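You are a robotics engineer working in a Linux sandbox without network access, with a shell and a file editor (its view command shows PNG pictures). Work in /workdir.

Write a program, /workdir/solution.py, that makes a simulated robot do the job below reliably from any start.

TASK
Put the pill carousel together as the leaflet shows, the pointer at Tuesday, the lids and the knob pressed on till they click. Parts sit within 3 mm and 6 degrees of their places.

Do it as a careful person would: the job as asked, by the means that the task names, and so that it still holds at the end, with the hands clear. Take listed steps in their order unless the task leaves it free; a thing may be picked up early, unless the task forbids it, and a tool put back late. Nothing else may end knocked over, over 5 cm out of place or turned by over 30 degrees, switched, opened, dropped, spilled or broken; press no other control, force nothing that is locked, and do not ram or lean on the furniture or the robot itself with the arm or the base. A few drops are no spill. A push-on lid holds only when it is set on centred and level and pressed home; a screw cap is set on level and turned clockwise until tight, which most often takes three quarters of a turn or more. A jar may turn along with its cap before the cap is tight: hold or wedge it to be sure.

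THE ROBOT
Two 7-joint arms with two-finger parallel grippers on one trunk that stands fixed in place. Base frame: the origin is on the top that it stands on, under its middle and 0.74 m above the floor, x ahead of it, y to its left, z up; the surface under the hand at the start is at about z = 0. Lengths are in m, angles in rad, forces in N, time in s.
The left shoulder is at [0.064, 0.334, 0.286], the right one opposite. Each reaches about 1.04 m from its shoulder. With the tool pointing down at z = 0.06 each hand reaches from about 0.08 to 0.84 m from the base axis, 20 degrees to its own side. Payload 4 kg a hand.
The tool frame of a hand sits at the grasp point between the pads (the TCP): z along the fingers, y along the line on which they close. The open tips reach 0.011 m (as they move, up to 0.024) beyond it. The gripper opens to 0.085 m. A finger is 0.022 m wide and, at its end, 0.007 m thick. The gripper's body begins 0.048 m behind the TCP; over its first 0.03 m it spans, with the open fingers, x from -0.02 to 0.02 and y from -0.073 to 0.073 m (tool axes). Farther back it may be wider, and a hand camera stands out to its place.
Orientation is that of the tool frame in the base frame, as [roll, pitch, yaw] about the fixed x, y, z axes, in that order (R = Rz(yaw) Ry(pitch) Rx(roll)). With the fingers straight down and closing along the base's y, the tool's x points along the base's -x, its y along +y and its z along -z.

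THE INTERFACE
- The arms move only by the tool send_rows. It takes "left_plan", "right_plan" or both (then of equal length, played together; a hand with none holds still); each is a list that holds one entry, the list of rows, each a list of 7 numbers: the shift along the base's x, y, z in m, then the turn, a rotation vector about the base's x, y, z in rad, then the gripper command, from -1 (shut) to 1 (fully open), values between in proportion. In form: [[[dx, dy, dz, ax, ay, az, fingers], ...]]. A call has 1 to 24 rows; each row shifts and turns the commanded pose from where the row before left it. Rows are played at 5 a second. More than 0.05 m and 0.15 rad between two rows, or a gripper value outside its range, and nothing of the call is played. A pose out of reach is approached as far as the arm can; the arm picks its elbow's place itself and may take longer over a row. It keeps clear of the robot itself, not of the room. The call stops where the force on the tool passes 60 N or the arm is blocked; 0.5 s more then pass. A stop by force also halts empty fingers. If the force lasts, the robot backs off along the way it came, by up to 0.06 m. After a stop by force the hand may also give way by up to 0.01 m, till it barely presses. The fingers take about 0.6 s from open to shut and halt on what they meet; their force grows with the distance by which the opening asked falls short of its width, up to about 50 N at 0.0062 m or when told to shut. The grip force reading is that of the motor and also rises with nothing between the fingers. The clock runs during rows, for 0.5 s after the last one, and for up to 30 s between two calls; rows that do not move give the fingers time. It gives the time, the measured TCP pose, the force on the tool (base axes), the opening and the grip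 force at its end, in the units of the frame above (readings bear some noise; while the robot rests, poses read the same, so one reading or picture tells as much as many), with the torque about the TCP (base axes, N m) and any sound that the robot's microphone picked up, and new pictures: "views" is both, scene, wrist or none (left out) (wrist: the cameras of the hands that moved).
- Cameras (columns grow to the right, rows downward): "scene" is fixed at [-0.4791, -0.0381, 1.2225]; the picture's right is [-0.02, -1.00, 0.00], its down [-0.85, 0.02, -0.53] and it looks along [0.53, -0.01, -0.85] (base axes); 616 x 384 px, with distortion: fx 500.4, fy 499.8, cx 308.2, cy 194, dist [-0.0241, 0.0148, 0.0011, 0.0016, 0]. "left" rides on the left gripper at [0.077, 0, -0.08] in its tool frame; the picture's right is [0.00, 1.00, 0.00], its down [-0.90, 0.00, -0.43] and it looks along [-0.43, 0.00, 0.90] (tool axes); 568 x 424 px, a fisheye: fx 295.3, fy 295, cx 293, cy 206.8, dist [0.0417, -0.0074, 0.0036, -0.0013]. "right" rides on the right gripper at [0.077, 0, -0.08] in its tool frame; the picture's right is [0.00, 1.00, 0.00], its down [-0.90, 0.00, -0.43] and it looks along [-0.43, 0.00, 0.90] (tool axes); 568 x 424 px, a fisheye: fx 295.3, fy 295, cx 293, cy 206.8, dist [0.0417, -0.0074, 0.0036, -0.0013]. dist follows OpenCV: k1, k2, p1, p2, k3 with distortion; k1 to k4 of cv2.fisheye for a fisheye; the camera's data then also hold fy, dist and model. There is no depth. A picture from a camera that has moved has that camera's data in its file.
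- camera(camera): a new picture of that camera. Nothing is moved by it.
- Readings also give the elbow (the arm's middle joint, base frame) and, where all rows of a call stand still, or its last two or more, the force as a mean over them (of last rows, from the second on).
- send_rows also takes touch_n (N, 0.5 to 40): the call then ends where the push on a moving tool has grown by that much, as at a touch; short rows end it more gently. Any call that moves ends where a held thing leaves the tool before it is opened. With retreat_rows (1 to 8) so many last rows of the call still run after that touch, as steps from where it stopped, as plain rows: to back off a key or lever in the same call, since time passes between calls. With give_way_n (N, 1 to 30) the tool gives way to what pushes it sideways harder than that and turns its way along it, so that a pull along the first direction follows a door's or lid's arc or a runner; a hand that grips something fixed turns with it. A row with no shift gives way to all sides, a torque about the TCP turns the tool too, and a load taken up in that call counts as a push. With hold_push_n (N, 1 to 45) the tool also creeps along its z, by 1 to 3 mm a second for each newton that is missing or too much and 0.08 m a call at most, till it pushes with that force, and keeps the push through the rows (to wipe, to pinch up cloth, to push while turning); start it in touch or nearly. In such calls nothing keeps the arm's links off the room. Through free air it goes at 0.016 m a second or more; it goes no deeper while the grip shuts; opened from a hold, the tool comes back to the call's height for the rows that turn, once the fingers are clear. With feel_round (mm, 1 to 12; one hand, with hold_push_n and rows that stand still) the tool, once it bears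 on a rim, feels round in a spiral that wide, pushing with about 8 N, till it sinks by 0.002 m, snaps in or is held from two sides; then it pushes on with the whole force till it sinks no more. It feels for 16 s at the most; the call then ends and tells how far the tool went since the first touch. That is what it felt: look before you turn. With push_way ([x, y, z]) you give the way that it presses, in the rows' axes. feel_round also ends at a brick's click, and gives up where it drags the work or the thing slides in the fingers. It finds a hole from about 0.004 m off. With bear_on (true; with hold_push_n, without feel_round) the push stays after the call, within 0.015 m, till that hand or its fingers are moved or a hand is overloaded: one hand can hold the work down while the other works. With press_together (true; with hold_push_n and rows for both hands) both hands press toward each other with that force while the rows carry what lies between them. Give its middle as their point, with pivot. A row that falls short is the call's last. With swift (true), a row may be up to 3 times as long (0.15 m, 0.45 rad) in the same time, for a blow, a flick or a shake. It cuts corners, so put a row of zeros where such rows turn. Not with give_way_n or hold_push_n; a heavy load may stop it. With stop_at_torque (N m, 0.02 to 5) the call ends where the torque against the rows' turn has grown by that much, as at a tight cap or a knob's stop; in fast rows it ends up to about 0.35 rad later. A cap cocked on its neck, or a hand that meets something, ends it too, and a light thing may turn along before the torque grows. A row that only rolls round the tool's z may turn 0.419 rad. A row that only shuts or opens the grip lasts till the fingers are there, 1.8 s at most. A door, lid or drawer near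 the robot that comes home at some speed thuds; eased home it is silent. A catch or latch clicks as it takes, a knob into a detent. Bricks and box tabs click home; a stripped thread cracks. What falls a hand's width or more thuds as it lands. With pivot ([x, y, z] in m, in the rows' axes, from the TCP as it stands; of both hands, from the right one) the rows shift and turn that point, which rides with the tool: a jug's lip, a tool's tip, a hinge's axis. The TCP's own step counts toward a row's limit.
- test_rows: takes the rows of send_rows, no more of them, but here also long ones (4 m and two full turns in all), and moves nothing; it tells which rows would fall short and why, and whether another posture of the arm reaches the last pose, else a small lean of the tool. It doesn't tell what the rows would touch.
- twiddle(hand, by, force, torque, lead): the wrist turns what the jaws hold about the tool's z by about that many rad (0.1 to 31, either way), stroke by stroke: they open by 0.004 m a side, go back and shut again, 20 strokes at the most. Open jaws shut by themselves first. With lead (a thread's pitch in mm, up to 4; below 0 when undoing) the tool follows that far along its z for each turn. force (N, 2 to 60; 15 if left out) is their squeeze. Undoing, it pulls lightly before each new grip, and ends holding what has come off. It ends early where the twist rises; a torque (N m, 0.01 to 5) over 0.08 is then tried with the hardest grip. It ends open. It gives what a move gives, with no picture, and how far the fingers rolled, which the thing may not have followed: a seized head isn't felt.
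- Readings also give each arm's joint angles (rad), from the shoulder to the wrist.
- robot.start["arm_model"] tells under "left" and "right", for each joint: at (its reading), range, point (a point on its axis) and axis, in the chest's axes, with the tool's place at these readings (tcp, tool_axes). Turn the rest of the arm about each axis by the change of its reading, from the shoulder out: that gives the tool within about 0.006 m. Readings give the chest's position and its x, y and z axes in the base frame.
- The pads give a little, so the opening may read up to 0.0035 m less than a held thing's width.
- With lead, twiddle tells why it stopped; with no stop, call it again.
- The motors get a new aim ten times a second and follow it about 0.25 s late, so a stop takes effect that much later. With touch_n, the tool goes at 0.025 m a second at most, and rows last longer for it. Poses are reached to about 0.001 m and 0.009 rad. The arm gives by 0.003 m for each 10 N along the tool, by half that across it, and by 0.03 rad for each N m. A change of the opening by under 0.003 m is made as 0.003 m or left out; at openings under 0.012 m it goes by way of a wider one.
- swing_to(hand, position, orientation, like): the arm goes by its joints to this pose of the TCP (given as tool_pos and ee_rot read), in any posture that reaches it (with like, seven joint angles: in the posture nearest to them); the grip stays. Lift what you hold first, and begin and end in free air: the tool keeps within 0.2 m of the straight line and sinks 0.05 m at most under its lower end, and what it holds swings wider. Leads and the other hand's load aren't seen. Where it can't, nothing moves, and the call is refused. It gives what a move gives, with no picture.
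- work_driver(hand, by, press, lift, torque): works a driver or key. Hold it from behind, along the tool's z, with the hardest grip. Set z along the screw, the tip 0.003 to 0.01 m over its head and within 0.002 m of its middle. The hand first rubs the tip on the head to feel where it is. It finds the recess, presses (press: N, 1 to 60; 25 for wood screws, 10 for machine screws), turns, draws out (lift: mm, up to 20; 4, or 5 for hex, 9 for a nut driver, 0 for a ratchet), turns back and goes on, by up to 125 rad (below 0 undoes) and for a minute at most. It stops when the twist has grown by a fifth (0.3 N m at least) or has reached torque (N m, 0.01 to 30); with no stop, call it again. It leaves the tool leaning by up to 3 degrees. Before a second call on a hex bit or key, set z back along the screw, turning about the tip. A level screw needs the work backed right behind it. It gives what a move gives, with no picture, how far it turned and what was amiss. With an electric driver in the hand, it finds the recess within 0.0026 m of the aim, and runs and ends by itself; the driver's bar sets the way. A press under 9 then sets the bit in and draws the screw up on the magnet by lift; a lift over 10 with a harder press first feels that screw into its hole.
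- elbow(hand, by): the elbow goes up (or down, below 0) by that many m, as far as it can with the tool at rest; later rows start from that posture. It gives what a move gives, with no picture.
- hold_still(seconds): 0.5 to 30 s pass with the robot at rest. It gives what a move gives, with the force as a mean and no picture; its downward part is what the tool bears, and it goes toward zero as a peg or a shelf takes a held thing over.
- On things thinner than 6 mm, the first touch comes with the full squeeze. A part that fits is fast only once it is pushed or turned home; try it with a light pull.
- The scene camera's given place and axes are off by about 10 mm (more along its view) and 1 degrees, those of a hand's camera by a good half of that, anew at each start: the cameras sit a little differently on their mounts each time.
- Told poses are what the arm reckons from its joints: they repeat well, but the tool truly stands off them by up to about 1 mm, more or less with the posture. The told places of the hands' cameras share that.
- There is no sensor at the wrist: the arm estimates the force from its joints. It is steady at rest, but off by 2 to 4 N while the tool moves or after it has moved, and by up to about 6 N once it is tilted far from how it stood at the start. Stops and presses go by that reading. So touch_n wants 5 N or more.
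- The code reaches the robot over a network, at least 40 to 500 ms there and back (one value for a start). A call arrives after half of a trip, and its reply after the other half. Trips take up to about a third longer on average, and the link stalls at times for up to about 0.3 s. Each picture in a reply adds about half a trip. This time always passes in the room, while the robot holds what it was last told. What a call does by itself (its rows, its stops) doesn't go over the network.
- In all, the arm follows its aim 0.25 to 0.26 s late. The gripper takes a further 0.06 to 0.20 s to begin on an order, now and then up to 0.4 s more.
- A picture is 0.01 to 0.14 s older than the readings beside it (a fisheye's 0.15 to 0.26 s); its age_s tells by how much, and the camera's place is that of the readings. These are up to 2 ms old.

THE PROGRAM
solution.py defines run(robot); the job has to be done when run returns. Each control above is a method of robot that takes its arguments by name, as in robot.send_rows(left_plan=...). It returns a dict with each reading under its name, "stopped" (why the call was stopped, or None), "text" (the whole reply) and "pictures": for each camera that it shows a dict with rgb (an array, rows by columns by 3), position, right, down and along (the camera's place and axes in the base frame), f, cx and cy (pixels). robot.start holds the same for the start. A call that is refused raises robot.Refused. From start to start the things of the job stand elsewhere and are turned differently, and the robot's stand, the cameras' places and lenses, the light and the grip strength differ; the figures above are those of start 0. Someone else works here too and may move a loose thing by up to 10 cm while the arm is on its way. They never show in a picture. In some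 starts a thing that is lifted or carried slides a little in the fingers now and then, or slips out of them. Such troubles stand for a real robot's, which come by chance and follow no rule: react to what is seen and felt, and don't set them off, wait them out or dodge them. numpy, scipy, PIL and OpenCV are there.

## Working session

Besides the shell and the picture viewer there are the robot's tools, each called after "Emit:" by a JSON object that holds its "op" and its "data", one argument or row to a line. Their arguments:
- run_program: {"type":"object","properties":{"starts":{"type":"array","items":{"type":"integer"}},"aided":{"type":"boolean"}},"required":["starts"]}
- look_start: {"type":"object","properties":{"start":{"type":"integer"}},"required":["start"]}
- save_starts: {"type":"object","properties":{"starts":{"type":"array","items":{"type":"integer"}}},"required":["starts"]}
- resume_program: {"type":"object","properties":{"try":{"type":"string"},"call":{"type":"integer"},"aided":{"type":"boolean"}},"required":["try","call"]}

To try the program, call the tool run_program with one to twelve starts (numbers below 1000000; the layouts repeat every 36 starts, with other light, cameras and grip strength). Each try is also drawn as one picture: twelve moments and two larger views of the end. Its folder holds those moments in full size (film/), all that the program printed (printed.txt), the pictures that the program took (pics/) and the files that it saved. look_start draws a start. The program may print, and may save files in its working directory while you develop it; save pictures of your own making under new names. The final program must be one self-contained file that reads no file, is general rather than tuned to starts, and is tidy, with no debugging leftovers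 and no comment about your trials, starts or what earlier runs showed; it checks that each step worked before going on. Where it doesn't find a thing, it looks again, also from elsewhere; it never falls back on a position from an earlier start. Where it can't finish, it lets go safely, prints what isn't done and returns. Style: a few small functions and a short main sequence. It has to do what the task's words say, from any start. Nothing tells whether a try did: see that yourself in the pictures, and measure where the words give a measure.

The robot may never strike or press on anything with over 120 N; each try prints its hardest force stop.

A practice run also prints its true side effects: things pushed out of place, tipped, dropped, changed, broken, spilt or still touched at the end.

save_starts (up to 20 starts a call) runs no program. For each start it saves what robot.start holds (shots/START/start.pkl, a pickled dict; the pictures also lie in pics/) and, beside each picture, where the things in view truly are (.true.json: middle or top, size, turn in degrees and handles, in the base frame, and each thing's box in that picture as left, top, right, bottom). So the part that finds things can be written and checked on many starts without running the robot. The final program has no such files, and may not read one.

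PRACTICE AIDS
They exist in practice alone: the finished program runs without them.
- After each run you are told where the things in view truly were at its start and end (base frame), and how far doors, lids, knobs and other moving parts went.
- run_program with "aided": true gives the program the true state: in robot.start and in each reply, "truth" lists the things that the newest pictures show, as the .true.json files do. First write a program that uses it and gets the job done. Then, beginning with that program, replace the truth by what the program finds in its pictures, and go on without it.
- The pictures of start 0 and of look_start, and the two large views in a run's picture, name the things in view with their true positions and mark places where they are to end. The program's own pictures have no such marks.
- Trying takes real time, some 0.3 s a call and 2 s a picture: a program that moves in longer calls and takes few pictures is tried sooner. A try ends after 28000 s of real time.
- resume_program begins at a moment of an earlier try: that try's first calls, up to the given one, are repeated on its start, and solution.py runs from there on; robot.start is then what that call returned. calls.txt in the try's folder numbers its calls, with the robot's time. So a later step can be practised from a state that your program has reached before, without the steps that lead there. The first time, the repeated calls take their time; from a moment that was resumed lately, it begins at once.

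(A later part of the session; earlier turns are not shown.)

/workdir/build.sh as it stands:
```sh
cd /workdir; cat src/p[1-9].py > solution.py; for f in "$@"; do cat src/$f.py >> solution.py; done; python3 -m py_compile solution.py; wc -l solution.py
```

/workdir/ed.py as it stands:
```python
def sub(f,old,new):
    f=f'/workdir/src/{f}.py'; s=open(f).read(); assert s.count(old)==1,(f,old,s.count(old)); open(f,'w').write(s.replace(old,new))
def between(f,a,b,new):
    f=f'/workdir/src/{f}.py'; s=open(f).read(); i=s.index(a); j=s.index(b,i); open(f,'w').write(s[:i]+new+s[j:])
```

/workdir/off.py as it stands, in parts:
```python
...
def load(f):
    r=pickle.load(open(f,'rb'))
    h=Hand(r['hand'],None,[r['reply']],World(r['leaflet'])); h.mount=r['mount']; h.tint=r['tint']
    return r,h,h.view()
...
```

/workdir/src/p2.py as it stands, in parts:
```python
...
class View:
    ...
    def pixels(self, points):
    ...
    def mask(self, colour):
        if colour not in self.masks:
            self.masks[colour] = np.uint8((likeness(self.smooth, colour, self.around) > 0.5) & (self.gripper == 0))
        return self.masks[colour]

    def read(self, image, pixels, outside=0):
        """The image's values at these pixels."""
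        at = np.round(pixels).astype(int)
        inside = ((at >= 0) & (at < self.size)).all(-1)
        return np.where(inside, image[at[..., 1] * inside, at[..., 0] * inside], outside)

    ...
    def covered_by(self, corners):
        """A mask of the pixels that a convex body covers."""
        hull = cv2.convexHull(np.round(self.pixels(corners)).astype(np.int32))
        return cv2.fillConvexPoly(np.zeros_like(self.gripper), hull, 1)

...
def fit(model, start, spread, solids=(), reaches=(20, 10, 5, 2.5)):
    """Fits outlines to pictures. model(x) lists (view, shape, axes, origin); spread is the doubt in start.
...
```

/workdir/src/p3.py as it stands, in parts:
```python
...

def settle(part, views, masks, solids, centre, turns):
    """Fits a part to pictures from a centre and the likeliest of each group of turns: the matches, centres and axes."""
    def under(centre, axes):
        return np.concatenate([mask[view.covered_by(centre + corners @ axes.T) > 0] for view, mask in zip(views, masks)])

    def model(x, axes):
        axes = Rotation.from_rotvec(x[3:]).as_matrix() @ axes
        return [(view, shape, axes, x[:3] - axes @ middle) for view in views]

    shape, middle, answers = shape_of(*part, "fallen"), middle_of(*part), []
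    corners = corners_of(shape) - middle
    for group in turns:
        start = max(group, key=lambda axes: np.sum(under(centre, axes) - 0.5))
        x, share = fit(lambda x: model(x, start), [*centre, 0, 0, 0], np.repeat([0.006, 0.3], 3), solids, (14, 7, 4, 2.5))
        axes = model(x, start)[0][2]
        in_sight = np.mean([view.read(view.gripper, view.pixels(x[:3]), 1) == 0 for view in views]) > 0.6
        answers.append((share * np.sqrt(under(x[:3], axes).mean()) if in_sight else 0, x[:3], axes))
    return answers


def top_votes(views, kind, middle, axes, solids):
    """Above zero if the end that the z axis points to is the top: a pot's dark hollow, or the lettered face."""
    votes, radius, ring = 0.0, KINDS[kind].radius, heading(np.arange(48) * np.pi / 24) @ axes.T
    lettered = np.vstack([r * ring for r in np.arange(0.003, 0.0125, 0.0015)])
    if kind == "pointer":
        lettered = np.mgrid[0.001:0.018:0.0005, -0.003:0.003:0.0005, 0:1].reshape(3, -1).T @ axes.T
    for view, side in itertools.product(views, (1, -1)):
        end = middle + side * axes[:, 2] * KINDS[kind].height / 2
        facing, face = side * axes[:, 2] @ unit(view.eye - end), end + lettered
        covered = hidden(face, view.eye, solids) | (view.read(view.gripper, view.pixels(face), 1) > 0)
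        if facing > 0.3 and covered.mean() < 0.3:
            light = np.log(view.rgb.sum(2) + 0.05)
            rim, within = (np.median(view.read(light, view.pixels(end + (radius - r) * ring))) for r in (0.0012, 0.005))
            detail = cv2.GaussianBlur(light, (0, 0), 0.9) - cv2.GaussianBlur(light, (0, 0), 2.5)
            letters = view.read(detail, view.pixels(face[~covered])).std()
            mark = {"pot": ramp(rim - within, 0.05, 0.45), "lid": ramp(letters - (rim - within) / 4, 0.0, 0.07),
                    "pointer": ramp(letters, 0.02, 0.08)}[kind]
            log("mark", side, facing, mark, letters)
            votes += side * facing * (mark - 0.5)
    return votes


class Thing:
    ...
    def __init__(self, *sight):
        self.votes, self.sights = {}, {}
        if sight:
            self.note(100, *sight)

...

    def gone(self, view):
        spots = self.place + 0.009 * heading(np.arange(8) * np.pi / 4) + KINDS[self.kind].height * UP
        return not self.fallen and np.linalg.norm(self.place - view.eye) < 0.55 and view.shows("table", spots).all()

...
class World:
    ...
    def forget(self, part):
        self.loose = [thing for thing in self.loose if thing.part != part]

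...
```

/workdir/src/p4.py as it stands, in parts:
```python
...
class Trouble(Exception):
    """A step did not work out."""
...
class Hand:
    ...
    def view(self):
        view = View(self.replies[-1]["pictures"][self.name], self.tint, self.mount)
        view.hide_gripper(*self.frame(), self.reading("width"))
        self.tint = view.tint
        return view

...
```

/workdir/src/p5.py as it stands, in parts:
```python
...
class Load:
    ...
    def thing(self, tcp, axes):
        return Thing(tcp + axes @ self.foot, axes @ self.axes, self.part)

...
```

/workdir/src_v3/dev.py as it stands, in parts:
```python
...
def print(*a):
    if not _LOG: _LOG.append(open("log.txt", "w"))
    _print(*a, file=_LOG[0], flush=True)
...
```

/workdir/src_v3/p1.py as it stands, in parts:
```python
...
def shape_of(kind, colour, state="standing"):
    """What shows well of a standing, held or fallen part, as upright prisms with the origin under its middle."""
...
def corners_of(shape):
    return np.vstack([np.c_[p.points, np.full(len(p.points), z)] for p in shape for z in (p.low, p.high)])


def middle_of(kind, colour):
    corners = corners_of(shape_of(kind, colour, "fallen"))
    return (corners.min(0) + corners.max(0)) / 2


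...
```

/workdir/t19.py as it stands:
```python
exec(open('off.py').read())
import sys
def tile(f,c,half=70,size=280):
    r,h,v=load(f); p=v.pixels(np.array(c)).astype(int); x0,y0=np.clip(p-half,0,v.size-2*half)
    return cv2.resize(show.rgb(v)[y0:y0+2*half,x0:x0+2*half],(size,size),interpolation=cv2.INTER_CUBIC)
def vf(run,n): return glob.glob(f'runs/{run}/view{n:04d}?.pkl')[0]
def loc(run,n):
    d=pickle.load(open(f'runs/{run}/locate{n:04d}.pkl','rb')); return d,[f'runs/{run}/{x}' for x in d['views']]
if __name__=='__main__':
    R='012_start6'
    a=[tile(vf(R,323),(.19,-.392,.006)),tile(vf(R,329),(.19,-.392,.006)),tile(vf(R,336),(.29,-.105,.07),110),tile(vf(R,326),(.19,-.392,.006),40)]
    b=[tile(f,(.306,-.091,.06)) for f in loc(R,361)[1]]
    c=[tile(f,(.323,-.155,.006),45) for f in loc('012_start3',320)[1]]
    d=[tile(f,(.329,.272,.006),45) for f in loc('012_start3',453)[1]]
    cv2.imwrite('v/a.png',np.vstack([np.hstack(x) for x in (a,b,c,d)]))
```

```bash
cd /workdir; sed -n 271,520p src/p5.py; cat src/dev.py src/exp.py src/exp2.py src/x.py mkres.py
```

```text
    def approach(self, thing):
        """Brings a hand over a part and measures the part from there; returns the option for the grasp."""
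        def distance(option):
            moved = thing.place - self.last_place
            return np.linalg.norm(option.pose[:3] - hover[:3] - moved) + 0.05 * abs(wrap(option.pose[3] - hover[3]))

        world, self.last_place = self.world, thing.place
        _, hand, hover, _, width = self.go(self.grasp_options(thing, self.hands, TILTS))
        hand.opening = opening_for(thing, width)
        view = hand.look()
        world.note_parts(view)
        if thing is not world.find(thing.part) or not thing.measure(view, world.solids([thing])):
            world.forget(thing.part)
            if not (thing.fallen or self.failures):
                self.look_at(self.last_place, [hand])
            raise Trouble("it is not where it was")
        option = min(self.grasp_options(thing, [hand], [hover[4]]), key=distance, default=None)
        if option is None or max(distance(option), np.linalg.norm(thing.place - self.last_place)) > 0.02:
            raise Trouble("it has to be taken another way")
        return option

    def take(self, thing):
        """Picks a part up and returns the hand that holds it."""
        _, hand, _, (pose,), width = self.approach(thing)
        hand.opening = opening_for(thing, width)
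        hand.move(backed(pose, 0.045), shift=0.018)
        feeling = {"touch_n": 10} if thing.fallen else {}
        hand.send(hand.rows(paced(line(hand.pose(), pose), 0.018)), still=1, **feeling)
        self.world.forget(thing.part)
        held = hand.grip(width, 0.004 if thing.upright else 0.024)
        log("width", hand.reading("width"), hand.opening, hand.reading("gripper_force"), 1000 * (hand.reading("tool_pos") - pose[:3]))
        if not held:
            hand.let_go(HOVER)
            raise Trouble("the fingers missed it")
        hand.load, hand.clicked = Load(thing, *hand.frame()), False
        self.lift(hand)
        return hand

    def lift(self, hand):
        """Lifts the held part clear of all round it: straight up if there is room, else back along the fingers."""
        pose = hand.pose()
        height = carry_heights(hand.load.kind)[-1 if self.world.over_base(pose) else 0]
        top = shifted(pose, max(height - hand.load.thing(*hand.frame()).solid[3], 0.002) * UP)
        gaps, clear = hand.gap(line(pose, top), loaded=False), shifted(pose, 0.012 * UP)
        hand.move(*([top] if gaps.min() > min(gaps[0], 0.004) - 0.002 else [clear, backed(clear, HOVER)]))

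    def set_aside(self, hand):
        """Puts the held part down, as upright as can be, on a free spot from which it can be taken to its seat."""
        world, load, options = self.world, hand.load, []
        tilt = load.tilt if load.exact else np.clip(load.tilt, *PUT_DOWN_TILTS)
        spheres = hand.spheres()
        height = max(1.25 * spheres[:, 3] - spheres[:, :3] @ tool_axes(np.array([0, 0, 0, 0, tilt]))[2])
        fitters = [other for other in self.hands if self.seat_options(other, load.part, 0.0)]
        for x, y in itertools.product(np.arange(0.12, 0.5, 0.03), np.arange(-0.36, 0.37, 0.03)):
            spot = np.array([x, y, 0])
            room, upright = world.gap(spot[None] + 0.01 * UP), poses_at(spot + 0.01 * UP, 0 * UP, YAWS, 0.0)
            if room > 0.045 and any(other.reaches(upright).sum() > 8 for other in fitters or self.hands):
                poses = poses_at(spot, load.foot, YAWS[::2], tilt)
                poses[:, 2] = height
                cost = self.effort(hand, poses) + 2 * ramp(room, 0.09, 0.04) + np.linalg.norm(spot - hand.pose()[:3])
                fine = hand.reaches(poses) & (hand.gap(poses, hand.opening + 0.012) > 0.002)
                options += [Option(c, hand, shifted(pose, 0.058 * UP), [pose])
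                            for c, pose in zip(cost[fine], poses[fine])]
        hand.move(shifted(self.go(options).then[0], 0.016 * UP))
        hand.lower(height)
        thing, held = load.thing(*hand.frame()), hand.holds()
        self.last_place = thing.place
        if load.exact and held:
            world.loose.append(Thing(thing.place * (1, 1, 0), spin(bearing_of(thing.axes[:, 0])), load.part))
        hand.let_go(HOVER)

    def free_hands(self):
        """Gets the hands empty and clear."""
        for hand in self.hands:
            if hand.load is not None and hand.holds():
                self.lift(hand)
                self.set_aside(hand)
            elif hand.load is not None:
                self.last_place = hand.pose()[:3]
                hand.let_go(HOVER)

    # ---- fitting

    def load_options(self, hand):
        load = hand.load
        return self.seat_options(hand, load.part, load.tilt, [self.world.base[2] - load.nose()] if load.kind == "pointer" else YAWS)

    def aim(self, hand):
        """Carries the held part next to its seat and returns the pose in which it is home."""
        world, load = self.world, hand.load
        for _ in range(4):
            yaw = self.go(self.load_options(hand)).pose[3]
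            view, expected = hand.look(), world.base
            if not (hand.holds() and load.measure(view, *hand.frame())):
                raise Trouble("it has slipped in the fingers")
            if not world.note_base(view, [load.thing(*hand.frame()).solid]):
                self.look_at(world.base[:2], [hand])
            elif np.linalg.norm(world.base[:2] - expected[:2]) < 0.01:
                yaw = world.base[2] - load.nose() if load.kind == "pointer" else yaw
                return poses_at(world.seat_of(*load.part), load.foot, yaw, load.tilt)[0]
        raise Trouble("the base cannot be measured")

    def set_in(self, hand):
        """Lowers the held part into its seat, feeling round if it bears on the rim; tells whether it went in."""
        kind, home = KINDS[hand.load.kind], self.aim(hand)
        hand.move(shifted(home, (hand.pose()[2] - home[2]) * UP))
        hand.line_up(shifted(home, (kind.mouth - kind.seat + 0.004) * UP))
        left = hand.lower(home[2])
        log("touch", 1000 * (hand.reading("tool_pos") - home[:3]), hand.reading("ft_force"))
        if left > 0.0045 and hand.holds():
            left = hand.push(12, feel_round=3) - home[2]
            log("feel", 1000 * (hand.reading("tool_pos") - home[:3]), hand.reading("ft_force"), extra(self.replies[-1]))
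        if not hand.holds():
            raise Trouble("it slipped from the fingers")
        if abs(left) > 0.0045:
            self.lift(hand)
        return abs(left) <= 0.0045

    def fit_in(self, hand):
        """Sets the held part in and lets go. What has no click to tell that it is home is checked in a picture."""
        world, part = self.world, hand.load.part
        if not (self.set_in(hand) or self.set_in(hand)):
            raise Trouble("it does not go in")
        thing, self.last_place = world.seated(part), world.seat_of(*part)
        hand.let_go(0.025 if part[0] in CLICKING else HOVER)
        if part[0] not in CLICKING:
            view = hand.look()
            world.note_base(view, [thing.solid])
            thing = world.seated(part)
            if not (thing.measure(view, world.solids()) and world.is_home(thing)):
                raise Trouble("it does not sit right")
        world.loose.append(thing)

    def press(self, thing):
        """Presses on a lid or the knob with the shut finger tips until it clicks; tells whether it has."""
        if any(hand.clicked for hand in self.hands):
            return True
        poses = poses_at(thing.place + (KINDS[thing.kind].height + 0.014) * UP, tip_reach(0) * UP, YAWS, (0.0, 0.3))
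        _, hand, pose, *_ = self.go([option for hand in self.hands for option in
                                    self.options(hand, poses, self.effort(hand, poses) + 5 * poses[:, 4], 0.004)])
        hand.set_fingers(0.0)
        left = hand.lower(pose[2] - 0.014)
        log("top", 1000 * left)
        level = -0.003 < left < 0.0045
        for force in (24, 35, 45):
            if level and not hand.clicked:
                z = hand.push(force)
                log("press", force, 1000 * (z - pose[2] + 0.014), hand.reading("ft_force"), hand.clicked)
        if level and not hand.clicked:
            hand.send(hand.rows(shifted(hand.pose(), -0.003 * UP)[None]), still=2)
            log("press", 55, hand.reading("ft_force"), hand.clicked)
        hand.send(hand.rows(pose[None]), still=1)
        hand.move(shifted(pose, 0.025 * UP))
        if not level:
            self.world.forget(thing.part)
            raise Trouble("it is not level in its seat")
        return hand.clicked

    def do(self, part):
        """Does whatever a part needs next, until it is in place."""
        world = self.world
        self.failures, self.last_place = 0, world.seat_of(*part)
        for hand in self.hands:
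            hand.clicked = False
        for _ in range(24):
            try:
                self.free_hands()
                thing = world.find(part) or self.seek(part)
                if world.is_home(thing) and (part[0] not in CLICKING or self.press(thing)):
                    world.forget(part)
                    world.fitted.append(part)
                    return
                hand = self.take(thing)
                if hand.load.exact and self.load_options(hand):
                    self.fit_in(hand)
                elif hand.load.exact:
                    raise Trouble("it has to be put down and taken anew")
            except (Trouble, self.robot.Refused) as trouble:
                print(f"{part[1]} {part[0]}: {trouble}")
                self.failures += 1
                if self.failures > 13:
                    break
                if self.failures % 6 == 0:
                    world.forget(part)
        raise Trouble(f"the {part[1]} {part[0]} could not be fitted")

    def turn_pointer(self, turn):
        """Pinches the pointer's head and swings it round the axle, from this turn to Tuesday."""
        axle, options = self.world.seat_of("pointer", "black") + 0.011 * UP, []
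        yaws = self.world.base[2] + np.linspace(turn, 0, 8)
        for hand, way in itertools.product(self.hands, (1, -1)):
            arc = poses_at(axle, np.array([-0.033 * way, 0, tip_reach(0.024) - 0.008]), yaws + (way < 0) * np.pi, 0.0)
            if hand.reaches(arc).all():
                options.append(Option(self.effort(hand, arc).max(), hand, backed(arc[0], HOVER), list(arc)))
        _, hand, _, arc, _ = self.go(options)
        hand.set_fingers(0.036)
        hand.line_up(arc[0])
        hand.move(arc[0], still=1)
        if hand.grip(0.024, 0.008):
            hand.move(*arc, shift=0.005, still=1)
        log("turned", hand.reading("width"), 1000 * (hand.pose() - arc[-1]), hand.reading("ft_force"))
        hand.let_go(HOVER)

    def set_pointer(self):
        """Looks at the pointer from Tuesday's side, and turns it until it points there."""
        world = self.world
        for self.failures, aside in enumerate((0, 0, 1, -1, 0, 1.5, -1.5, 0)):
            with contextlib.suppress(Trouble, self.robot.Refused):
                view = self.picture_of(world.base[:2], distance=0.3, side=unit(UP + 0.4 * heading(world.base[2] + aside)))
                turn = world.pointer_turn(view) if world.note_base(view) else None
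                if turn is not None and abs(turn) < 0.045:
                    return
                if turn is not None:
                    self.turn_pointer(turn)
        raise Trouble("the pointer could not be set to Tuesday")

    def finish(self):
        """Puts down what is still held and takes both hands away."""
        with contextlib.suppress(Trouble, self.robot.Refused):
            self.free_hands()
        for hand in self.hands:
            with contextlib.suppress(Trouble, self.robot.Refused):
                if hand.load is not None:
                    hand.lower(0.0)
                    hand.let_go(HOVER)
                if not hand.parked:
                    self.park(hand)


def run(robot):
    job = Job(robot)
    try:
        job.survey()
        for part in STEPS:
            log("=====", *part)
            job.do(part)
            if part[0] in ("pointer", "knob"):
                job.set_pointer()
    except (Trouble, robot.Refused) as trouble:
        left = [f"{colour} {kind}" for kind, colour in STEPS if (kind, colour) not in job.world.fitted]
        print(f"Stopped: {trouble}. Not fitted: {', '.join(left) or 'nothing'}.")
    job.finish()


# ---- development hooks
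import pickle, time
np.set_printoptions(precision=4, suppress=True, linewidth=200)
_S = {"n": 0, "clock": 0, "truth": None}
def log(*a):
    if a[0] == "test" and "every row" in a[1]: return
    print(f"[{_S['n']} {_S['clock']:.0f}s]", *[round(float(x), 4) if isinstance(x, (float, np.floating)) else x for x in a])
_print = print
_LOG = []
def print(*a):
    if not _LOG: _LOG.append(open("log.txt", "w"))
    _print(*a, file=_LOG[0], flush=True)
def extra(reply):
    return [l for l in reply["text"].split("\n") if not l.startswith(("left_", "right_", "clock", "chest", "left joints", "right joints", "stopped"))]
def tr(kind, colour):
    t = (_S["truth"] or {}).get(f"{colour} {kind}")
    return t and (t["centre"], t["foot_top_z"], t["yaw"], t["tilt"])
def true_load(load, tcp, axes):
    t = tr(*load.part)
    return t and (1000 * (np.r_[t[0][:2], t[1][0]] - tcp) @ axes).round(1).tolist() + [t[3]]
class Spy:
    def __init__(s, r): s.r = r; s.start = r.start; s.Refused = r.Refused
    def __getattr__(s, name):
        def call(**k):
            reply = getattr(s.r, name)(**k); _S["n"] += 1
            if name != "test_rows":
                _S["clock"] = reply.get("clock", 0)
                if reply.get("truth"): _S["truth"] = {t["name"].replace("pill ", ""): t for t in reply["truth"]}
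                if "heard" in reply["text"] or reply["stopped"] and "as much as" not in reply["stopped"]: log("!!", reply["stopped"], extra(reply))
            return reply
        return call
_view = Hand.view
def _spy_view(self):
    v = _view(self)
    job = _S.get("job"); w = job.world if job else None
    rec = dict(hand=self.name, reply=self.replies[-1], mount=self.mount, tint=self.tint,
               load=None if self.load is None else dict(vars(self.load)), base=None if w is None else w.base,
               leaflet=None if w is None else w.leaflet, fitted=[] if w is None else list(w.fitted),
               loose=[] if w is None else [(t.place, t.axes, t.part, t.votes[t.part]) for t in w.loose])
    _S.setdefault("files", []).append(f"view{_S['n']:04d}{self.name[0]}.pkl")
    pickle.dump(rec, open(_S["files"][-1], "wb"))
    return v
Hand.view = _spy_view
def dump(what, job, part, spot, n):
    w = job.world
    pickle.dump(dict(part=part, spot=np.array(spot), views=_S["files"][-n:], base=w.base, leaflet=w.leaflet, fitted=list(w.fitted),
                     loose=[(t.place, t.axes, t.part, t.votes[t.part]) for t in w.loose]), open(f"{what}{_S['n']:04d}.pkl", "wb"))
_survey = Job.survey
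def _spy_survey(self):
    _S["job"] = self
    _survey(self)
    log("things", [(t.colour, t.kind, t.place[:2].round(3).tolist(), round(t.votes[t.part], 1)) for t in self.world.loose if self.world.find(t.part) is not t or t.votes[t.part] < 0.5],
        "missing", [s for s in STEPS if not self.world.find(s)])
Job.survey = _spy_survey
_run = run
def run(robot):
    t = time.time(); c = time.process_time()
    try: _run(Spy(robot))
    except Exception:
        import traceback; print(traceback.format_exc()); _print(traceback.format_exc()[-400:])
    finally: _print("real", round(time.time() - t), "cpu", round(time.process_time() - c))


# ---- injected slips
_X = {"left": None, "rng": None, "count": {}}
_take = Job.take
def _exp_take(self, thing):
    _X["rng"] = rng = _X["rng"] or np.random.default_rng(int(1e4 * self.robot.start["left_tool_pos"][0]) + EXP_SEED)
    p = EXP_P[thing.kind] * (_X["count"].get(thing.part, 0) < 1)
    _X["left"] = int(rng.integers(1, 34)) if rng.random() < p else None
    return _take(self, thing)
Job.take = _exp_take
_send = Hand.send
def _exp_send(self, rows=(), still=0, **options):
    rows = list(rows)
    if self.load is None or _X["left"] is None or not rows or "touch_n" in options:
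        return _send(self, rows, still, **options)
    if len(rows) < _X["left"]:
        _X["left"] -= len(rows)
        return _send(self, rows, still, **options)
    k, _X["left"] = _X["left"] - 1, None
    _X["count"][self.load.part] = 1
    wide = self.finger_order() + 2 * 0.011 / 0.085
    _send(self, [r if i < k else r[:6] + [wide] for i, r in enumerate(rows[:k + 3])] + [[0.0] * 6 + [wide]])
    reply = _send(self, still=3)
    log("DROP", self.load.part, self.pose(), np.linalg.norm(self.pose()[:2] - self.world.base[:2]))
    self.replies[:] = [dict(reply, stopped="the held thing left the tool")]
    return self.replies[-1]
Hand.send = _exp_send
EXP_SEED, EXP_P = 0, dict(column=0.8, pot=0.5, lid=0.4, pointer=0.9, knob=0.9)


# ---- mis-set pointer
_nose = Load.nose
def _exp_nose(self):
    return _nose(self) + (self.kind == "pointer") * _S["twist"]
Load.nose = _exp_nose
_run2 = run
def run(robot):
    _S["twist"] = np.random.default_rng(int(1e4 * robot.start["left_tool_pos"][0])).choice([0.07, -0.1, 0.15, -0.4, 0.7])
    log("twist", _S["twist"])
    _run2(robot)


def _resumed(robot):
    job = Job.__new__(Job); job.robot = robot; job.replies = [robot.start]; job.world = w = World(np.array([0.5255000000000001, -0.0185, 0.019]))
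    w.base = np.array([0.3324211417296393, 0.01197386947310278, 4.819840212923434]); w.fitted = [('column', 'grey'), ('pot', 'green'), ('pot', 'yellow'), ('pot', 'orange'), ('pot', 'red'), ('pot', 'pink'), ('pot', 'purple'), ('pot', 'blue'), ('lid', 'green'), ('lid', 'yellow'), ('lid', 'orange'), ('lid', 'red'), ('lid', 'pink'), ('lid', 'purple'), ('lid', 'blue')]; job.views = []
    job.hands = [Hand(n, robot, job.replies, w) for n in SHOULDERS]; job.failures = 0; job.dice = np.random.default_rng(0); job.last_place = None
    for h in job.hands: h.mount, h.tint = map(np.array, {'left': ([0.010166042320566908, 0.0024358274452731437, -0.001781238425991958, 0.006199399833769015, 0.0041526336323525846, -0.006391029443545896], [0.9520097970962524, 1.0, 0.7789143323898315]), 'right': ([-0.003260669954846358, -0.0015432312055689444, -0.0031790333753918387, -0.003881169152304259, -0.001288543775683591, 0.00022295416026864445], [0.8963753581047058, 1.0, 0.8238469362258911])}[h.name]); h.opening = float(h.reading("width"))
    w.loose = [Thing(np.array(p), np.array(a, float), q) for p, a, q in [([0.3461050079230811, 0.30742777425683576, 0.0], [[1.0, 0.0, 0.0], [0.0, 1.0, 0.0], [0.0, 0.0, 1.0]], ('knob', 'white')), ([0.420684874836325, -0.27023978442363317, -0.0], [[0.7640531650894619, 0.6451532848221233, 0.0], [-0.6451532848221233, 0.7640531650894619, -0.0], [-0.0, 0.0, 1.0000000000000002]], ('pointer', 'black'))]]
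    _S["job"] = job
    try:
        for part in [p for p in STEPS if p not in w.fitted][:99]:
            log("=====", *part)
            job.do(part)
            if part[0] in ("pointer", "knob"): job.set_pointer()
    except (Trouble, robot.Refused) as trouble:
        print("Stopped", trouble)
    job.finish()
_run = _resumed
# python3 mkres.py RUN CALL [N steps]  -> src/x.py resumes the job with the world state of the last view before CALL
import sys,glob,pickle,numpy as np
run,call=sys.argv[1],int(sys.argv[2]); N=int(sys.argv[3]) if len(sys.argv)>3 else 99
fs=[f for f in sorted(glob.glob(f'runs/{run}/view*.pkl')) if int(f[-9:-5])<=call]
R=[pickle.load(open(f,'rb')) for f in fs]; last=R[-1]
nxt=[f for f in sorted(glob.glob(f'runs/{run}/view*.pkl')) if int(f[-9:-5])>call]
fitted=pickle.load(open(nxt[0],'rb'))['fitted'] if nxt else last['fitted']
if len(sys.argv)>4: fitted=eval(sys.argv[4])
H={r['hand']:(r['mount'].tolist(),np.array(r['tint']).tolist()) for r in R}
if 'loose' in last: loose=[(p.tolist(),a.tolist(),q) for p,a,q,_ in last['loose'] if q not in fitted]
else:
    T={}
    for r in R:
        for t in r['reply'].get('truth',[]): T[tuple(t['name'].replace('pill ','').split()[::-1])]=t
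    loose=[]
    for q,t in T.items():
        if q[0]=='base' or q in fitted or t['tilt']>3: continue
        y=np.radians(t['yaw']-90); c,s=float(np.cos(y)),float(np.sin(y)); k=.0163*(q[0]=='pointer')
        loose.append(([t['centre'][0]-k*c,t['centre'][1]-k*s,0.],[[c,-s,0],[s,c,0],[0,0,1]],q))
open('src/x.py','w').write(f'''

def _resumed(robot):
    job = Job.__new__(Job); job.robot = robot; job.replies = [robot.start]; job.world = w = World(np.array({last['leaflet'].tolist()}))
    w.base = np.array({last['base'].tolist()}); w.fitted = {fitted}; job.views = []
    job.hands = [Hand(n, robot, job.replies, w) for n in SHOULDERS]; job.failures = 0; job.dice = np.random.default_rng(0); job.last_place = None
    for h in job.hands: h.mount, h.tint = map(np.array, {H}[h.name]); h.opening = float(h.reading("width"))
    w.loose = [Thing(np.array(p), np.array(a, float), q) for p, a, q in {loose}]
    _S["job"] = job
    try:
        for part in [p for p in STEPS if p not in w.fitted][:{N}]:
            log("=====", *part)
            job.do(part)
            if part[0] in ("pointer", "knob"): job.set_pointer()
    except (Trouble, robot.Refused) as trouble:
        print("Stopped", trouble)
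    job.finish()
_run = _resumed
''')
print(fitted,len(loose))
```

```bash
cd /workdir; cat t56.py; cat ed.py; cat off.py; cat sumlog.py; cat runs/019*/log.txt | head -60; ls runs | tail -30; df -h /workdir | tail -1
```

```text
exec(open('off.py').read())
import collections
R=collections.defaultdict(list)
for run in sorted(glob.glob('runs/01[5-9]*')):
    for f in sorted(glob.glob(run+'/view*.pkl')):
        r=pickle.load(open(f,'rb'))
        if r['load'] or 'loose' not in r or r['hand'] not in r['reply']['pictures']: continue
        tcp=np.array(r['reply'][r['hand']+'_tool_pos'])
        T=[Thing(p,a,q) for p,a,q,_ in r['loose'] if q[0] in ('pot','lid','pointer') and np.linalg.norm(p-tcp)<.125 and np.linalg.norm((p-tcp)[:2])<.02]
        if not T or not T[0].upright: continue
        th=T[0]; r,h,v=load(f); t=truth(r,*th.part)
        if not th.measure(v,[]): continue
        R[th.kind,bool(t and t['tilt']>90)].append((round(float(top_votes([v],th.kind,th.place+th.axes@middle_of(*th.part),th.axes,[])),2),th.colour,f[9:-4]))
for k in R: print(k,len(R[k]),sorted(R[k])[:5])
def sub(f,old,new):
    f=f'/workdir/src/{f}.py'; s=open(f).read(); assert s.count(old)==1,(f,old,s.count(old)); open(f,'w').write(s.replace(old,new))
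def between(f,a,b,new):
    f=f'/workdir/src/{f}.py'; s=open(f).read(); i=s.index(a); j=s.index(b,i); open(f,'w').write(s[:i]+new+s[j:])
import subprocess; subprocess.run('cat src/p[1-9].py src/dev.py > /tmp/sol_dev.py',shell=True)
exec(open('/tmp/sol_dev.py').read())
Hand.view=_view; print=_print; log=lambda *a: None
import glob, show
def load(f):
    r=pickle.load(open(f,'rb'))
    h=Hand(r['hand'],None,[r['reply']],World(r['leaflet'])); h.mount=r['mount']; h.tint=r['tint']
    return r,h,h.view()
def truth_of(run):
    T={}
    for f in sorted(glob.glob(run+'/view*.pkl')):
        for t in pickle.load(open(f,'rb'))['reply'].get('truth',[]): T.setdefault(t['name'].replace('pill ',''),t)
    return T
def calib(fs,base):
    vs=[load(f)[2] for f in fs]; shape=base_shape()
    return fit(lambda x: [(copy.copy(v).remount(x[:6]), shape, spin(x[8]), x[6:] * (1, 1, 0)) for v in vs],
               [0]*6+list(base), np.array([0.005] * 3 + [0.008] * 3 + [0.01, 0.01, 0.1]), [(*base[:2],.005,0,.081)], (24, 12, 6, 3, 2.5))
def crop(v,shape,axes,origin,half=50,k=5,solids=()):
    c=v.pixels(origin+corners_of(shape).mean(0)@axes.T).astype(int); x0,y0=np.clip(c-half,0,v.size-2*half)
    im=cv2.resize(show.rgb(v)[y0:y0+2*half,x0:x0+2*half],None,fx=k,fy=k,interpolation=cv2.INTER_CUBIC)
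    for p in shape:
        local,at,n,good=find_edges(v,p,axes,origin,2.5,solids)
        for q,a,g in zip(v.pixels(local@axes.T+origin),at,good):
            cv2.circle(im,tuple(np.round((q-(x0,y0)+.5)*k-.5).astype(int).tolist()),1,(0,0,255) if g else (255,0,255),-1)
    return im
def truth(r,kind,colour):
    return ([t for t in r['reply'].get('truth',[]) if t['name'].replace('pill ','')==f"{colour} {kind}"]+[None])[0]
def held(pattern,kind):
    for f in sorted(glob.glob(pattern+'/view*.pkl')):
        r=pickle.load(open(f,'rb'))
        if r['load'] and r['load']['kind']==kind and r['reply'][r['hand']+'_tool_pos'][2]<.17: yield f
import sys,re
full='-v' in sys.argv
for run in sys.argv[1:]:
    if run=='-v': continue
    print('##',run); last=None; rep=0
    for l in open(run+'/log.txt'):
        l=re.sub(r' +',' ',l.rstrip()).replace('np.float64','').replace('; the commanded pose is now the measured one','')
        if re.search(r'\] (go|risen|off|base|lined up|top|width|seat|mark|elbow|calibrate|press 24 .*True)',l) or "heard: snap" in l: continue
        if not full and re.search(r'\] (load|measure|touch|=====|press .*True|press 24|test|!! .*sank|!! None|things \[\] missing \[\])',l): continue
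        if 'the held thing left the tool' in l and '!!' not in l: continue
        l=re.sub(r'(\d\.\d\d\d?)\d+',r'\1',l); l=re.sub(r'^\[(\d+) \d+s\]',r'\1',l)
        l=re.sub(r"fallen \[(\([^)]*\), \([^)]*\)).*?\] (None|\(\[.*)",r'fallen \1 \2',l)
        l=re.sub(r"\['the (left|right) tool went.*",'',l)
        if l==last: rep+=1; continue
        if rep: print('  x',rep+1)
        last,rep=l,0
        print(l[:170])
[0 0s] ===== pointer black
[3 880s] go right 0.0071 [ 0.4207 -0.2702  0.0954 -1.0503  0.    ] 0.1919
[5 883s] measure [ 0.4207 -0.2702 -0.    ] [ 0.      0.0145 -0.2017] 0.33 ([0.413, -0.269, 0.005], [0.0, 0.009], 147.0, 180)
[6 883s] go right 0.0932 [ 0.3789 -0.2285  0.2964  5.4978  0.2   ] 0.2964
black pointer: it is not where it was
[9 886s] go right 0.0952 [ 0.4199 -0.2546  0.0954 -1.7341  0.    ] 0.2965
[11 890s] measure [ 0.4205 -0.2554  0.    ] [ 0.0004 -0.0005 -0.0624] 0.82 ([0.413, -0.269, 0.005], [0.0, 0.009], 147.0, 180)
[14 894s] width 0.0291 0.026 20.4 [-0.5162 -0.3171  0.0849]
[16 898s] elbow 0.0785 0.0529 0.5003
[17 898s] go right 1.8742 [0.3169 0.0435 0.1215 5.1695 0.007 ] 0.1215
[19 902s] load [-0.6029  0.     25.4971] [-0.2334 -0.2175  0.    ] 0.0237 0.7183 [14.4, 5.1, 25.7, 180]
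[19 902s] base [ 0.3317  0.0133 -0.0003  4.823 ] 0.7541
[24 908s] lined up 3 [-0.2863  0.0657  1.4996]
[25 910s] touch [-0.2863 -0.0343  0.0996] [2.5 1.1 3. ]
[28 914s] base [ 0.3315  0.0138 -0.0004  4.8176] 0.8273
[28 914s] measure [0.3315 0.0138 0.062 ] [-0.0006 -0.0001  0.0108] 0.85 ([0.334, -0.003, 0.067], [0.062, 0.071], -173.0, 180)
[29 914s] go right 0.2993 [ 0.3409 -0.0214  0.2216  4.9742 -0.25  ] 0.2216
[31 917s] base [ 0.3313  0.0136 -0.0009  4.8192] 0.8979
[31 917s] pointer [-0.0007  0.0002  6.3032] 0.7895 [0.57, 0.57, 0.75, 0.75, 0.79] ([0.334, -0.003, 0.067], [0.062, 0.071], -173.0, 180) ([0.332, 0.013, 0.04], [0.0, 0.081], 6.0, 0)
[31 917s] ===== knob white
[34 922s] go left 0.3717 [0.3461 0.3074 0.1013 5.7596 0.    ] 0.3101
[36 926s] measure [0.3461 0.3074 0.    ] [0.0008 0.0013 0.    ] 0.8958 None
[39 930s] width 0.0317 0.0276 20.5 [ 0.327  -0.2511  0.3086]
[41 932s] go left 1.4501 [0.3222 0.0475 0.1273 4.9742 0.004 ] 0.1282
[43 936s] load [-0.5348  0.     31.5982] [ 0.032  -0.1009  0.    ] -0.0 0.7179 None
[43 936s] base [ 0.3321  0.0121 -0.0001  4.823 ] 0.7569
[49 943s] lined up 4 [-0.332   0.3329 -0.3999]
[50 944s] touch [0.268  0.0329 1.8001] [-0.7  0.6  1. ]
[53 947s] go left 0.0008 [0.3321 0.0121 0.1346 4.9742 0.    ] 0.1346
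[56 952s] top 2.1473
[57 953s] press 24 1.8473 [-5.1  4.9 25.5] False
[58 955s] !! None ['heard: snap']
[58 955s] press 35 0.8473 [-6.1  8.  34.3] True
[61 956s] go left 0.2698 [ 0.3321 -0.0243  0.2216  4.7124 -0.25  ] 0.2216
[63 959s] base [ 0.3321  0.0122 -0.0006  4.8224] 0.917
[63 959s] pointer [0.0002 0.0007 6.2783] 0.7761 [0.4, 0.44, 0.75, 0.77, 0.78] ([0.334, -0.003, 0.067], [0.062, 0.071], -173.0, 180) ([0.332, 0.013, 0.04], [0.0, 0.081], 6.0, 0)
013_start6
013_start8
013_start9
014_start0
015_start0
016_start10
016_start12
016_start13
016_start15
016_start16
016_start17
016_start18
016_start19
017_start20
017_start21
017_start22
017_start23
017_start24
017_start25
017_start26
017_start27
018_start21
018_start24
018_start28
018_start29
018_start30
018_start31
018_start32
018_start33
019_start25
/dev/vda        252G  5.5G   76G   7% /
```

```bash
cd /workdir; python3 - <<'E'
from ed import *
sub('p3','''        self.votes, self.sights = {}, {}
''','''        self.votes, self.sights, self.top_known = {}, {}, bool(sight)
''')
sub('p3','''    def gone(self, view):''','''    def upside_down(self, view):
        """Whether a part that was only taken to stand shows its underside."""
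        marked = self.kind in ("pot", "lid", "pointer") and not self.top_known
        return marked and top_votes([view], self.kind, self.place + self.axes @ middle_of(*self.part), self.axes, []) < 0

    def gone(self, view):''')
sub('p5','''            raise Trouble("it is not where it was")
''','''            raise Trouble("it is not where it was")
        if thing.upside_down(view):
            world.forget(thing.part)
            raise Trouble("it seems to lie upside down")
''')
E
sh build.sh dev x
```

```text
1574 solution.py
```

Emit:
{"op": "resume_program", "data": {
  "try": "017_start25",
  "call": 631,
  "aided": true
}}

```text
start 25: the program ran to its end; ended at 1262 s after 216 calls; force stops 0; side effects: none; picture: runs/020_start25/film.png
truly, at the start (base frame, m): carousel base middle [0.332, 0.014, 0.04], turned 7.0 degrees; red pill pot middle [0.434, 0.273, 0.021], turned -25.0 degrees; orange pill pot middle [0.27, 0.247, 0.021], turned 84.0 degrees; yellow pill pot middle [0.255, 0.475, 0.021], turned -4.0 degrees; green pill pot middle [0.439, 0.456, 0.021], turned 121.0 degrees; blue pill pot middle [0.047, 0.14, 0.021], turned -61.0 degrees; purple pill pot middle [0.135, 0.15, 0.021], turned -150.0 degrees; pink pill pot middle [0.195, 0.362, 0.021], turned 74.0 degrees; grey column middle [0.456, 0.179, 0.023], turned -130.0 degrees; black pointer middle [0.452, -0.276, 0.005], turned 63.0 degrees; red lid middle [0.155, -0.229, 0.006], turned 112.0 degrees; orange lid middle [0.454, -0.154, 0.006], turned -28.0 degrees; yellow lid middle [0.325, -0.17, 0.006], turned -88.0 degrees; green lid middle [0.26, -0.301, 0.006], turned 86.0 degrees; blue lid middle [0.225, -0.156, 0.006], turned -2.0 degrees; purple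 lid middle [0.36, -0.268, 0.006], turned 36.0 degrees
truly, at the end (base frame, m): carousel base middle [0.332, 0.013, 0.04], turned 6.0 degrees; red pill pot middle [0.394, 0.035, 0.037], turned -55.0 degrees; orange pill pot middle [0.388, -0.022, 0.037], turned 84.0 degrees; yellow pill pot middle [0.34, -0.053, 0.037], turned -155.0 degrees; green pill pot middle [0.286, -0.033, 0.037], turned 60.0 degrees; blue pill pot middle [0.267, 0.021, 0.037], turned -45.0 degrees; purple pill pot middle [0.298, 0.07, 0.037], turned -165.0 degrees; pink pill pot middle [0.354, 0.076, 0.037], turned 60.0 degrees; grey column middle [0.332, 0.013, 0.039], turned -141.0 degrees; black pointer middle [0.335, -0.002, 0.067], turned 7.0 degrees; red lid middle [0.394, 0.035, 0.056], turned 128.0 degrees; orange lid middle [0.388, -0.022, 0.056], turned -13.0 degrees; yellow lid middle [0.34, -0.053, 0.056], turned -133.0 degrees; green lid middle [0.286, -0.033, 0.056], turned 177.0 degrees; blue lid middle [0.267, 0.021, 0.056], turned 14.0 degrees; purple lid middle [0.298, 0.07, 0.056], turned 80.0 degrees
real 386 cpu 55
```

```bash
cd /workdir; python3 sumlog.py -v runs/020_start25
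```

```text
## runs/020_start25
0 ===== pointer black
5 measure [ 0.420 -0.270 -0. ] [-0.000 0.014 -0.268] 0.36 ([0.41, -0.26, 0.00], [0.0, 0.00], 147.0, 180)
black pointer: it is not where it was
11 measure [ 0.420 -0.255 0. ] [ 0.000 -0.000 -0.060] 0.85 ([0.41, -0.26, 0.00], [0.0, 0.00], 147.0, 180)
black pointer: it seems to lie upside down
25 fallen (0.26, 4), (0.25, 176) ([0.41, -0.26, 0.00], [0.0, 0.00], 147.0, 180)
25 located 0.257 [ 0.428 -0.242 0.004] [-0. -0. -1.]
41 fallen (0.27, 92), (0.19, 146) ([0.41, -0.26, 0.00], [0.0, 0.00], 147.0, 180)
41 located 0.268 [ 0.415 -0.273 0.009] [ 0.692 -0.72 0.034]
58 fallen (0.26, 174), (0.25, 8) ([0.41, -0.26, 0.00], [0.0, 0.00], 147.0, 180)
58 located 0.256 [ 0.427 -0.242 0.005] [-0. -0. -1.]
78 fallen (0.63, 174), (0.49, 170) ([0.41, -0.26, 0.00], [0.0, 0.00], 147.0, 180)
78 located 0.629 [ 0.411 -0.269 0.004] [-0. 0. -1.]
82 measure [ 0.420 -0.256 0.009] [ 0.000 0. -0.001] 0.8 ([0.41, -0.26, 0.00], [0.0, 0.00], 147.0, 180)
111 fallen (0.82, 91), (0.45, 91) ([0.44, 0.32, 0.01], [-0.00, 0.03], 151.0, 90)
111 located 0.816 [0.441 0.327 0.013] [0.488 0.872 0.012]
125 fallen (0.83, 90), (0.82, 90) ([0.44, 0.32, 0.01], [-0.00, 0.03], 151.0, 90)
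125 located 0.833 [0.441 0.327 0.013] [0.485 0.874 0.00 ]
130 measure [0.425 0.331 0.015] [-0.000 -0.00 -0.004] 0.876 ([0.44, 0.32, 0.01], [-0.00, 0.03], 151.0, 90)
159 fallen (0.77, 175), (0.75, 176) ([0.34, -0.24, 0.00], [0.0, 0.00], -52.0, 0)
159 located 0.766 [ 0.347 -0.248 0.004] [ 0. -0. 1.]
162 measure [ 0.359 -0.238 0. ] [-0.000 -0. -0.002] 0.84 ([0.34, -0.24, 0.00], [0.0, 0.00], -52.0, 0)
169 load [-0.268 0. 25.398] [1.103 0.882 0. ] -0.001 0.714 [-14.4, -5.5, 25.8, 0]
175 touch [0.222 0.003 0.098] [1.6 0.1 4. ]
178 measure [0.331 0.01 0.06 ] [ 0.000 -0.000 -0.002] 0.7 ([0.33, -0.00, 0.06], [0.06, 0.07], 7.0, 0)
183 pointer [-0.000 0.000 0.023] 0.742 [0.49, 0.51, 0.72, 0.73, 0.74] ([0.33, -0.00, 0.06], [0.06, 0.07], 7.0, 0) ([0.33, 0.01, 0.04], [0.0, 0.08], 6.0, 0)
183 ===== knob white
188 measure [0.346 0.307 0. ] [ 0.000 0.001 -0. ] 0.979 None
195 load [-0.474 0. 31.797] [ 0.682 -0.917 0. ] -0.0 0.743 None
201 touch [-0.017 -0.092 1.501] [-0.8 2.1 1.6]
208 press 24 1.447 [-4.5 6. 25.3] False
209 press 35 0.747 [-5.8 7.8 33.4] True
214 pointer [0.000 0.000 0.00 ] 0.707 [0.46, 0.53, 0.53, 0.69, 0.71] ([0.33, -0.00, 0.06], [0.06, 0.07], 7.0, 0) ([0.33, 0.01, 0.04], [0.0, 0.08], 6.0, 0)
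```

```bash
cd /workdir; cat t27.py; ls runs/020_start25/locate*; time python3 t27.py '020*/locate*'
```

```text
# re-run note_fallen on saved locate calls
exec(open('t19.py').read().split("if __name__")[0])
import sys
LOG=[]; log=lambda *a: LOG.append(a)
def world_of(d):
    w=World(d['leaflet']); w.base=d['base']; w.fitted=d['fitted']
    for p,a,part,votes in d['loose']: t=Thing(p,a,part); t.votes[part]=votes; w.loose.append(t)
    return w
if __name__=='__main__':
  for f in sorted(sum((glob.glob(f'runs/{a}.pkl') for a in sys.argv[1:]),[])):
    d,fs=loc(f.split('/')[1],int(f[-8:-4])); rs=[load(x) for x in fs]; w=world_of(d); LOG.clear()
    m,th=w.find_fallen(d['part'],[x[2] for x in rs],d['spot']); ok=m>.3; t=([q for q in (truth(x[0],*d['part']) for x in rs) if q]+[None])[0]
    L=[l for l in LOG if l[0]=='fallen'][-1]; M=[l for l in LOG if l[0]=='located']
    print(f[5:-4].replace('_start','/').replace('locate',''),*d['part'],L[1][:3],*(['err',(1000*(M[0][2]-t['centre'])).round(0) if t else M[0][2].round(3),'tilt %.0f'%np.degrees(np.arccos(th.axes[2,2])),'z %.3f'%th.place[2]] if ok else ['NONE']),t and t['tilt'],[round(float(l[3]),1) for l in LOG if l[0]=='mark'])
runs/020_start25/locate0025.pkl
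runs/020_start25/locate0041.pkl
runs/020_start25/locate0058.pkl
runs/020_start25/locate0078.pkl
runs/020_start25/locate0111.pkl
runs/020_start25/locate0125.pkl
runs/020_start25/locate0159.pkl
020/25/0025 pointer black [(0.26, 4), (0.25, 176), (0.25, 5)] NONE 180 [0.2, 1.0, 0.3, 0.2]
020/25/0041 pointer black [(0.27, 92), (0.19, 146), (0.16, 154)] NONE 180 [1.0]
020/25/0058 pointer black [(0.26, 174), (0.25, 8), (0.16, 164)] NONE 180 [0.3, 0.3, 1.0, 0.1]
020/25/0078 pointer black [(0.63, 174), (0.49, 170), (0.49, 11)] err [-1. -1. -0.] tilt 180 z 0.009 180 [0.0, 0.2, 0.0, 0.2]
020/25/0111 pointer black [(0.81, 91), (0.45, 91), (0.4, 113)] err [ 0. -1.  1.] tilt 89 z 0.016 90 [1.0, 1.0, 0.6]
020/25/0125 pointer black [(0.83, 90), (0.82, 90), (0.32, 72)] err [ 0. -1.  1.] tilt 90 z 0.015 90 [1.0, 1.0, 0.4]
020/25/0159 pointer black [(0.76, 175), (0.75, 176), (0.74, 4)] err [-1. -0. -1.] tilt 0 z 0.000 0 [1.0, 1.0, 1.0, 1.0]
real	0m55.250s
user	0m51.263s
sys	0m0.833s
```

```bash
cd /workdir; python3 - <<'E'
from ed import *
between('p3','def settle(','def top_votes(','''def settle(part, views, masks, solids, spot, turns):
    """Fits a part to pictures, from the likeliest of each group of turns about a spot: the matches, centres and axes."""
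    def under(centre, axes):
        return np.concatenate([mask[view.covered_by(centre + corners @ axes.T) > 0] for view, mask in zip(views, masks)])

    def model(x, axes):
        axes = Rotation.from_rotvec(x[3:]).as_matrix() @ axes
        return [(view, shape, axes, x[:3] - axes @ middle) for view in views]

    shape, middle, answers = shape_of(*part, "fallen"), middle_of(*part), []
    corners, off_centre = corners_of(shape) - middle, (0, 0.5, 1) if part[0] == "pointer" else (0,)
    for group in turns:
        starts = [(spot + share * middle[0] * axes[:, 0], axes) for axes in group for share in off_centre]
        centre, start = max(starts, key=lambda start: np.sum(under(*start) - 0.5))
        x, share = fit(lambda x: model(x, start), [*centre, 0, 0, 0], np.repeat([0.006, 0.3], 3), solids, (14, 7, 4, 2.5))
        axes = model(x, start)[0][2]
        in_sight = np.mean([view.read(view.gripper, view.pixels(x[:3]), 1) == 0 for view in views]) > 0.6
        answers.append((share * np.sqrt(under(x[:3], axes).mean()) if in_sight else 0, x[:3], axes))
    return answers


''')
E
time python3 t27.py '020*/locate*'; grep -l "pointer" runs/01[1-8]*/log.txt | head -0; python3 - <<'E'
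import glob,pickle
print([f[5:-4] for f in sorted(glob.glob('/workdir/runs/*/locate*.pkl')) if pickle.load(open(f,'rb'))['part'][0]=='pointer'])
E
```

```text
020/25/0025 pointer black [(0.83, 4), (0.83, 2), (0.83, 178)] err [-1. -0. -1.] tilt 180 z 0.008 180 [0.0, 0.0, 0.0, 0.1]
020/25/0041 pointer black [(0.8, 5), (0.79, 175), (0.79, 177)] err [-1. -0. -1.] tilt 180 z 0.009 180 [0.0, 0.0, 0.1, 0.0]
020/25/0058 pointer black [(0.82, 176), (0.82, 4), (0.82, 4)] err [-1. -0. -1.] tilt 180 z 0.009 180 [0.0, 0.0, 0.0, 0.1]
020/25/0078 pointer black [(0.77, 3), (0.75, 177), (0.74, 5)] err [-1. -0. -1.] tilt 180 z 0.009 180 [0.0, 0.0, 0.0, 0.1]
020/25/0111 pointer black [(0.81, 91), (0.45, 91), (0.4, 113)] err [ 0. -1.  1.] tilt 89 z 0.016 90 [1.0, 1.0, 0.6]
020/25/0125 pointer black [(0.83, 90), (0.82, 90), (0.38, 171)] err [ 0. -1.  1.] tilt 90 z 0.015 90 [1.0, 1.0, 0.4]
020/25/0159 pointer black [(0.77, 4), (0.77, 176), (0.76, 176)] err [-1. -0. -1.] tilt nan z 0.000 0 [1.0, 1.0, 1.0, 1.0]
['dir/runs/013_start6/locate0899', 'dir/runs/017_start25/locate0643', 'dir/runs/018_start24/locate0463', 'dir/runs/018_start29/locate0634', 'dir/runs/018_start33/locate0519', 'dir/runs/020_start25/locate0025', 'dir/runs/020_start25/locate0041', 'dir/runs/020_start25/locate0058', 'dir/runs/020_start25/locate0078', 'dir/runs/020_start25/locate0111', 'dir/runs/020_start25/locate0125', 'dir/runs/020_start25/locate0159']/workdir/t27.py:14: RuntimeWarning: invalid value encountered in arccos
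  print(f[5:-4].replace('_start','/').replace('locate',''),*d['part'],L[1][:3],*(['err',(1000*(M[0][2]-t['centre'])).round(0) if t else M[0][2].round(3),'tilt %.0f'%np.degrees(np.arccos(th.axes[2,2])),'z %.3f'%th.place[2]] if ok else ['NONE']),t and t['tilt'],[round(float(l[3]),1) for l in LOG if l[0]=='mark'])

real	0m57.407s
user	0m56.136s
sys	0m0.577s
```

```bash
cd /workdir; python3 t27.py '013_start6/locate0899' '017_start25/locate0643' '018_start24/locate0463' '018_start29/locate0634' '018_start33/locate0519' 2>&1 | tail; sed -i 's/^EXP_SEED, EXP_P = .*/EXP_SEED, EXP_P = 1, dict(column=0.8, pot=0.2, lid=0.25, pointer=0.9, knob=0.95)/' src/exp.py; sh build.sh dev exp
```

```text
013/6/0899 pointer black [(0.78, 179), (0.78, 179), (0.77, 2)] err [-1. -1.  0.] tilt 180 z 0.010 180 [0.0, 0.0, 0.0, 0.0]
017/25/0643 pointer black [(0.83, 179), (0.82, 3), (0.81, 3)] err [-1. -0. -0.] tilt 180 z 0.009 180 [0.0, 0.1, 0.0, 0.1]
018/24/0463 pointer black [(0.83, 178), (0.82, 179), (0.81, 1)] err [-0.  1. -1.] tilt 0 z 0.000 0 [1.0, 1.0, 1.0, 1.0]
018/29/0634 pointer black [(0.86, 3), (0.86, 177), (0.86, 3)] err [ 1. -1. -1.] tilt 0 z 0.000 0 [1.0, 1.0, 1.0, 1.0]
018/33/0519 pointer black [(0.85, 4), (0.85, 176), (0.85, 176)] err [ 0. -1. -0.] tilt 0 z 0.000 0 [1.0, 1.0, 1.0, 1.0]
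1586 solution.py
```

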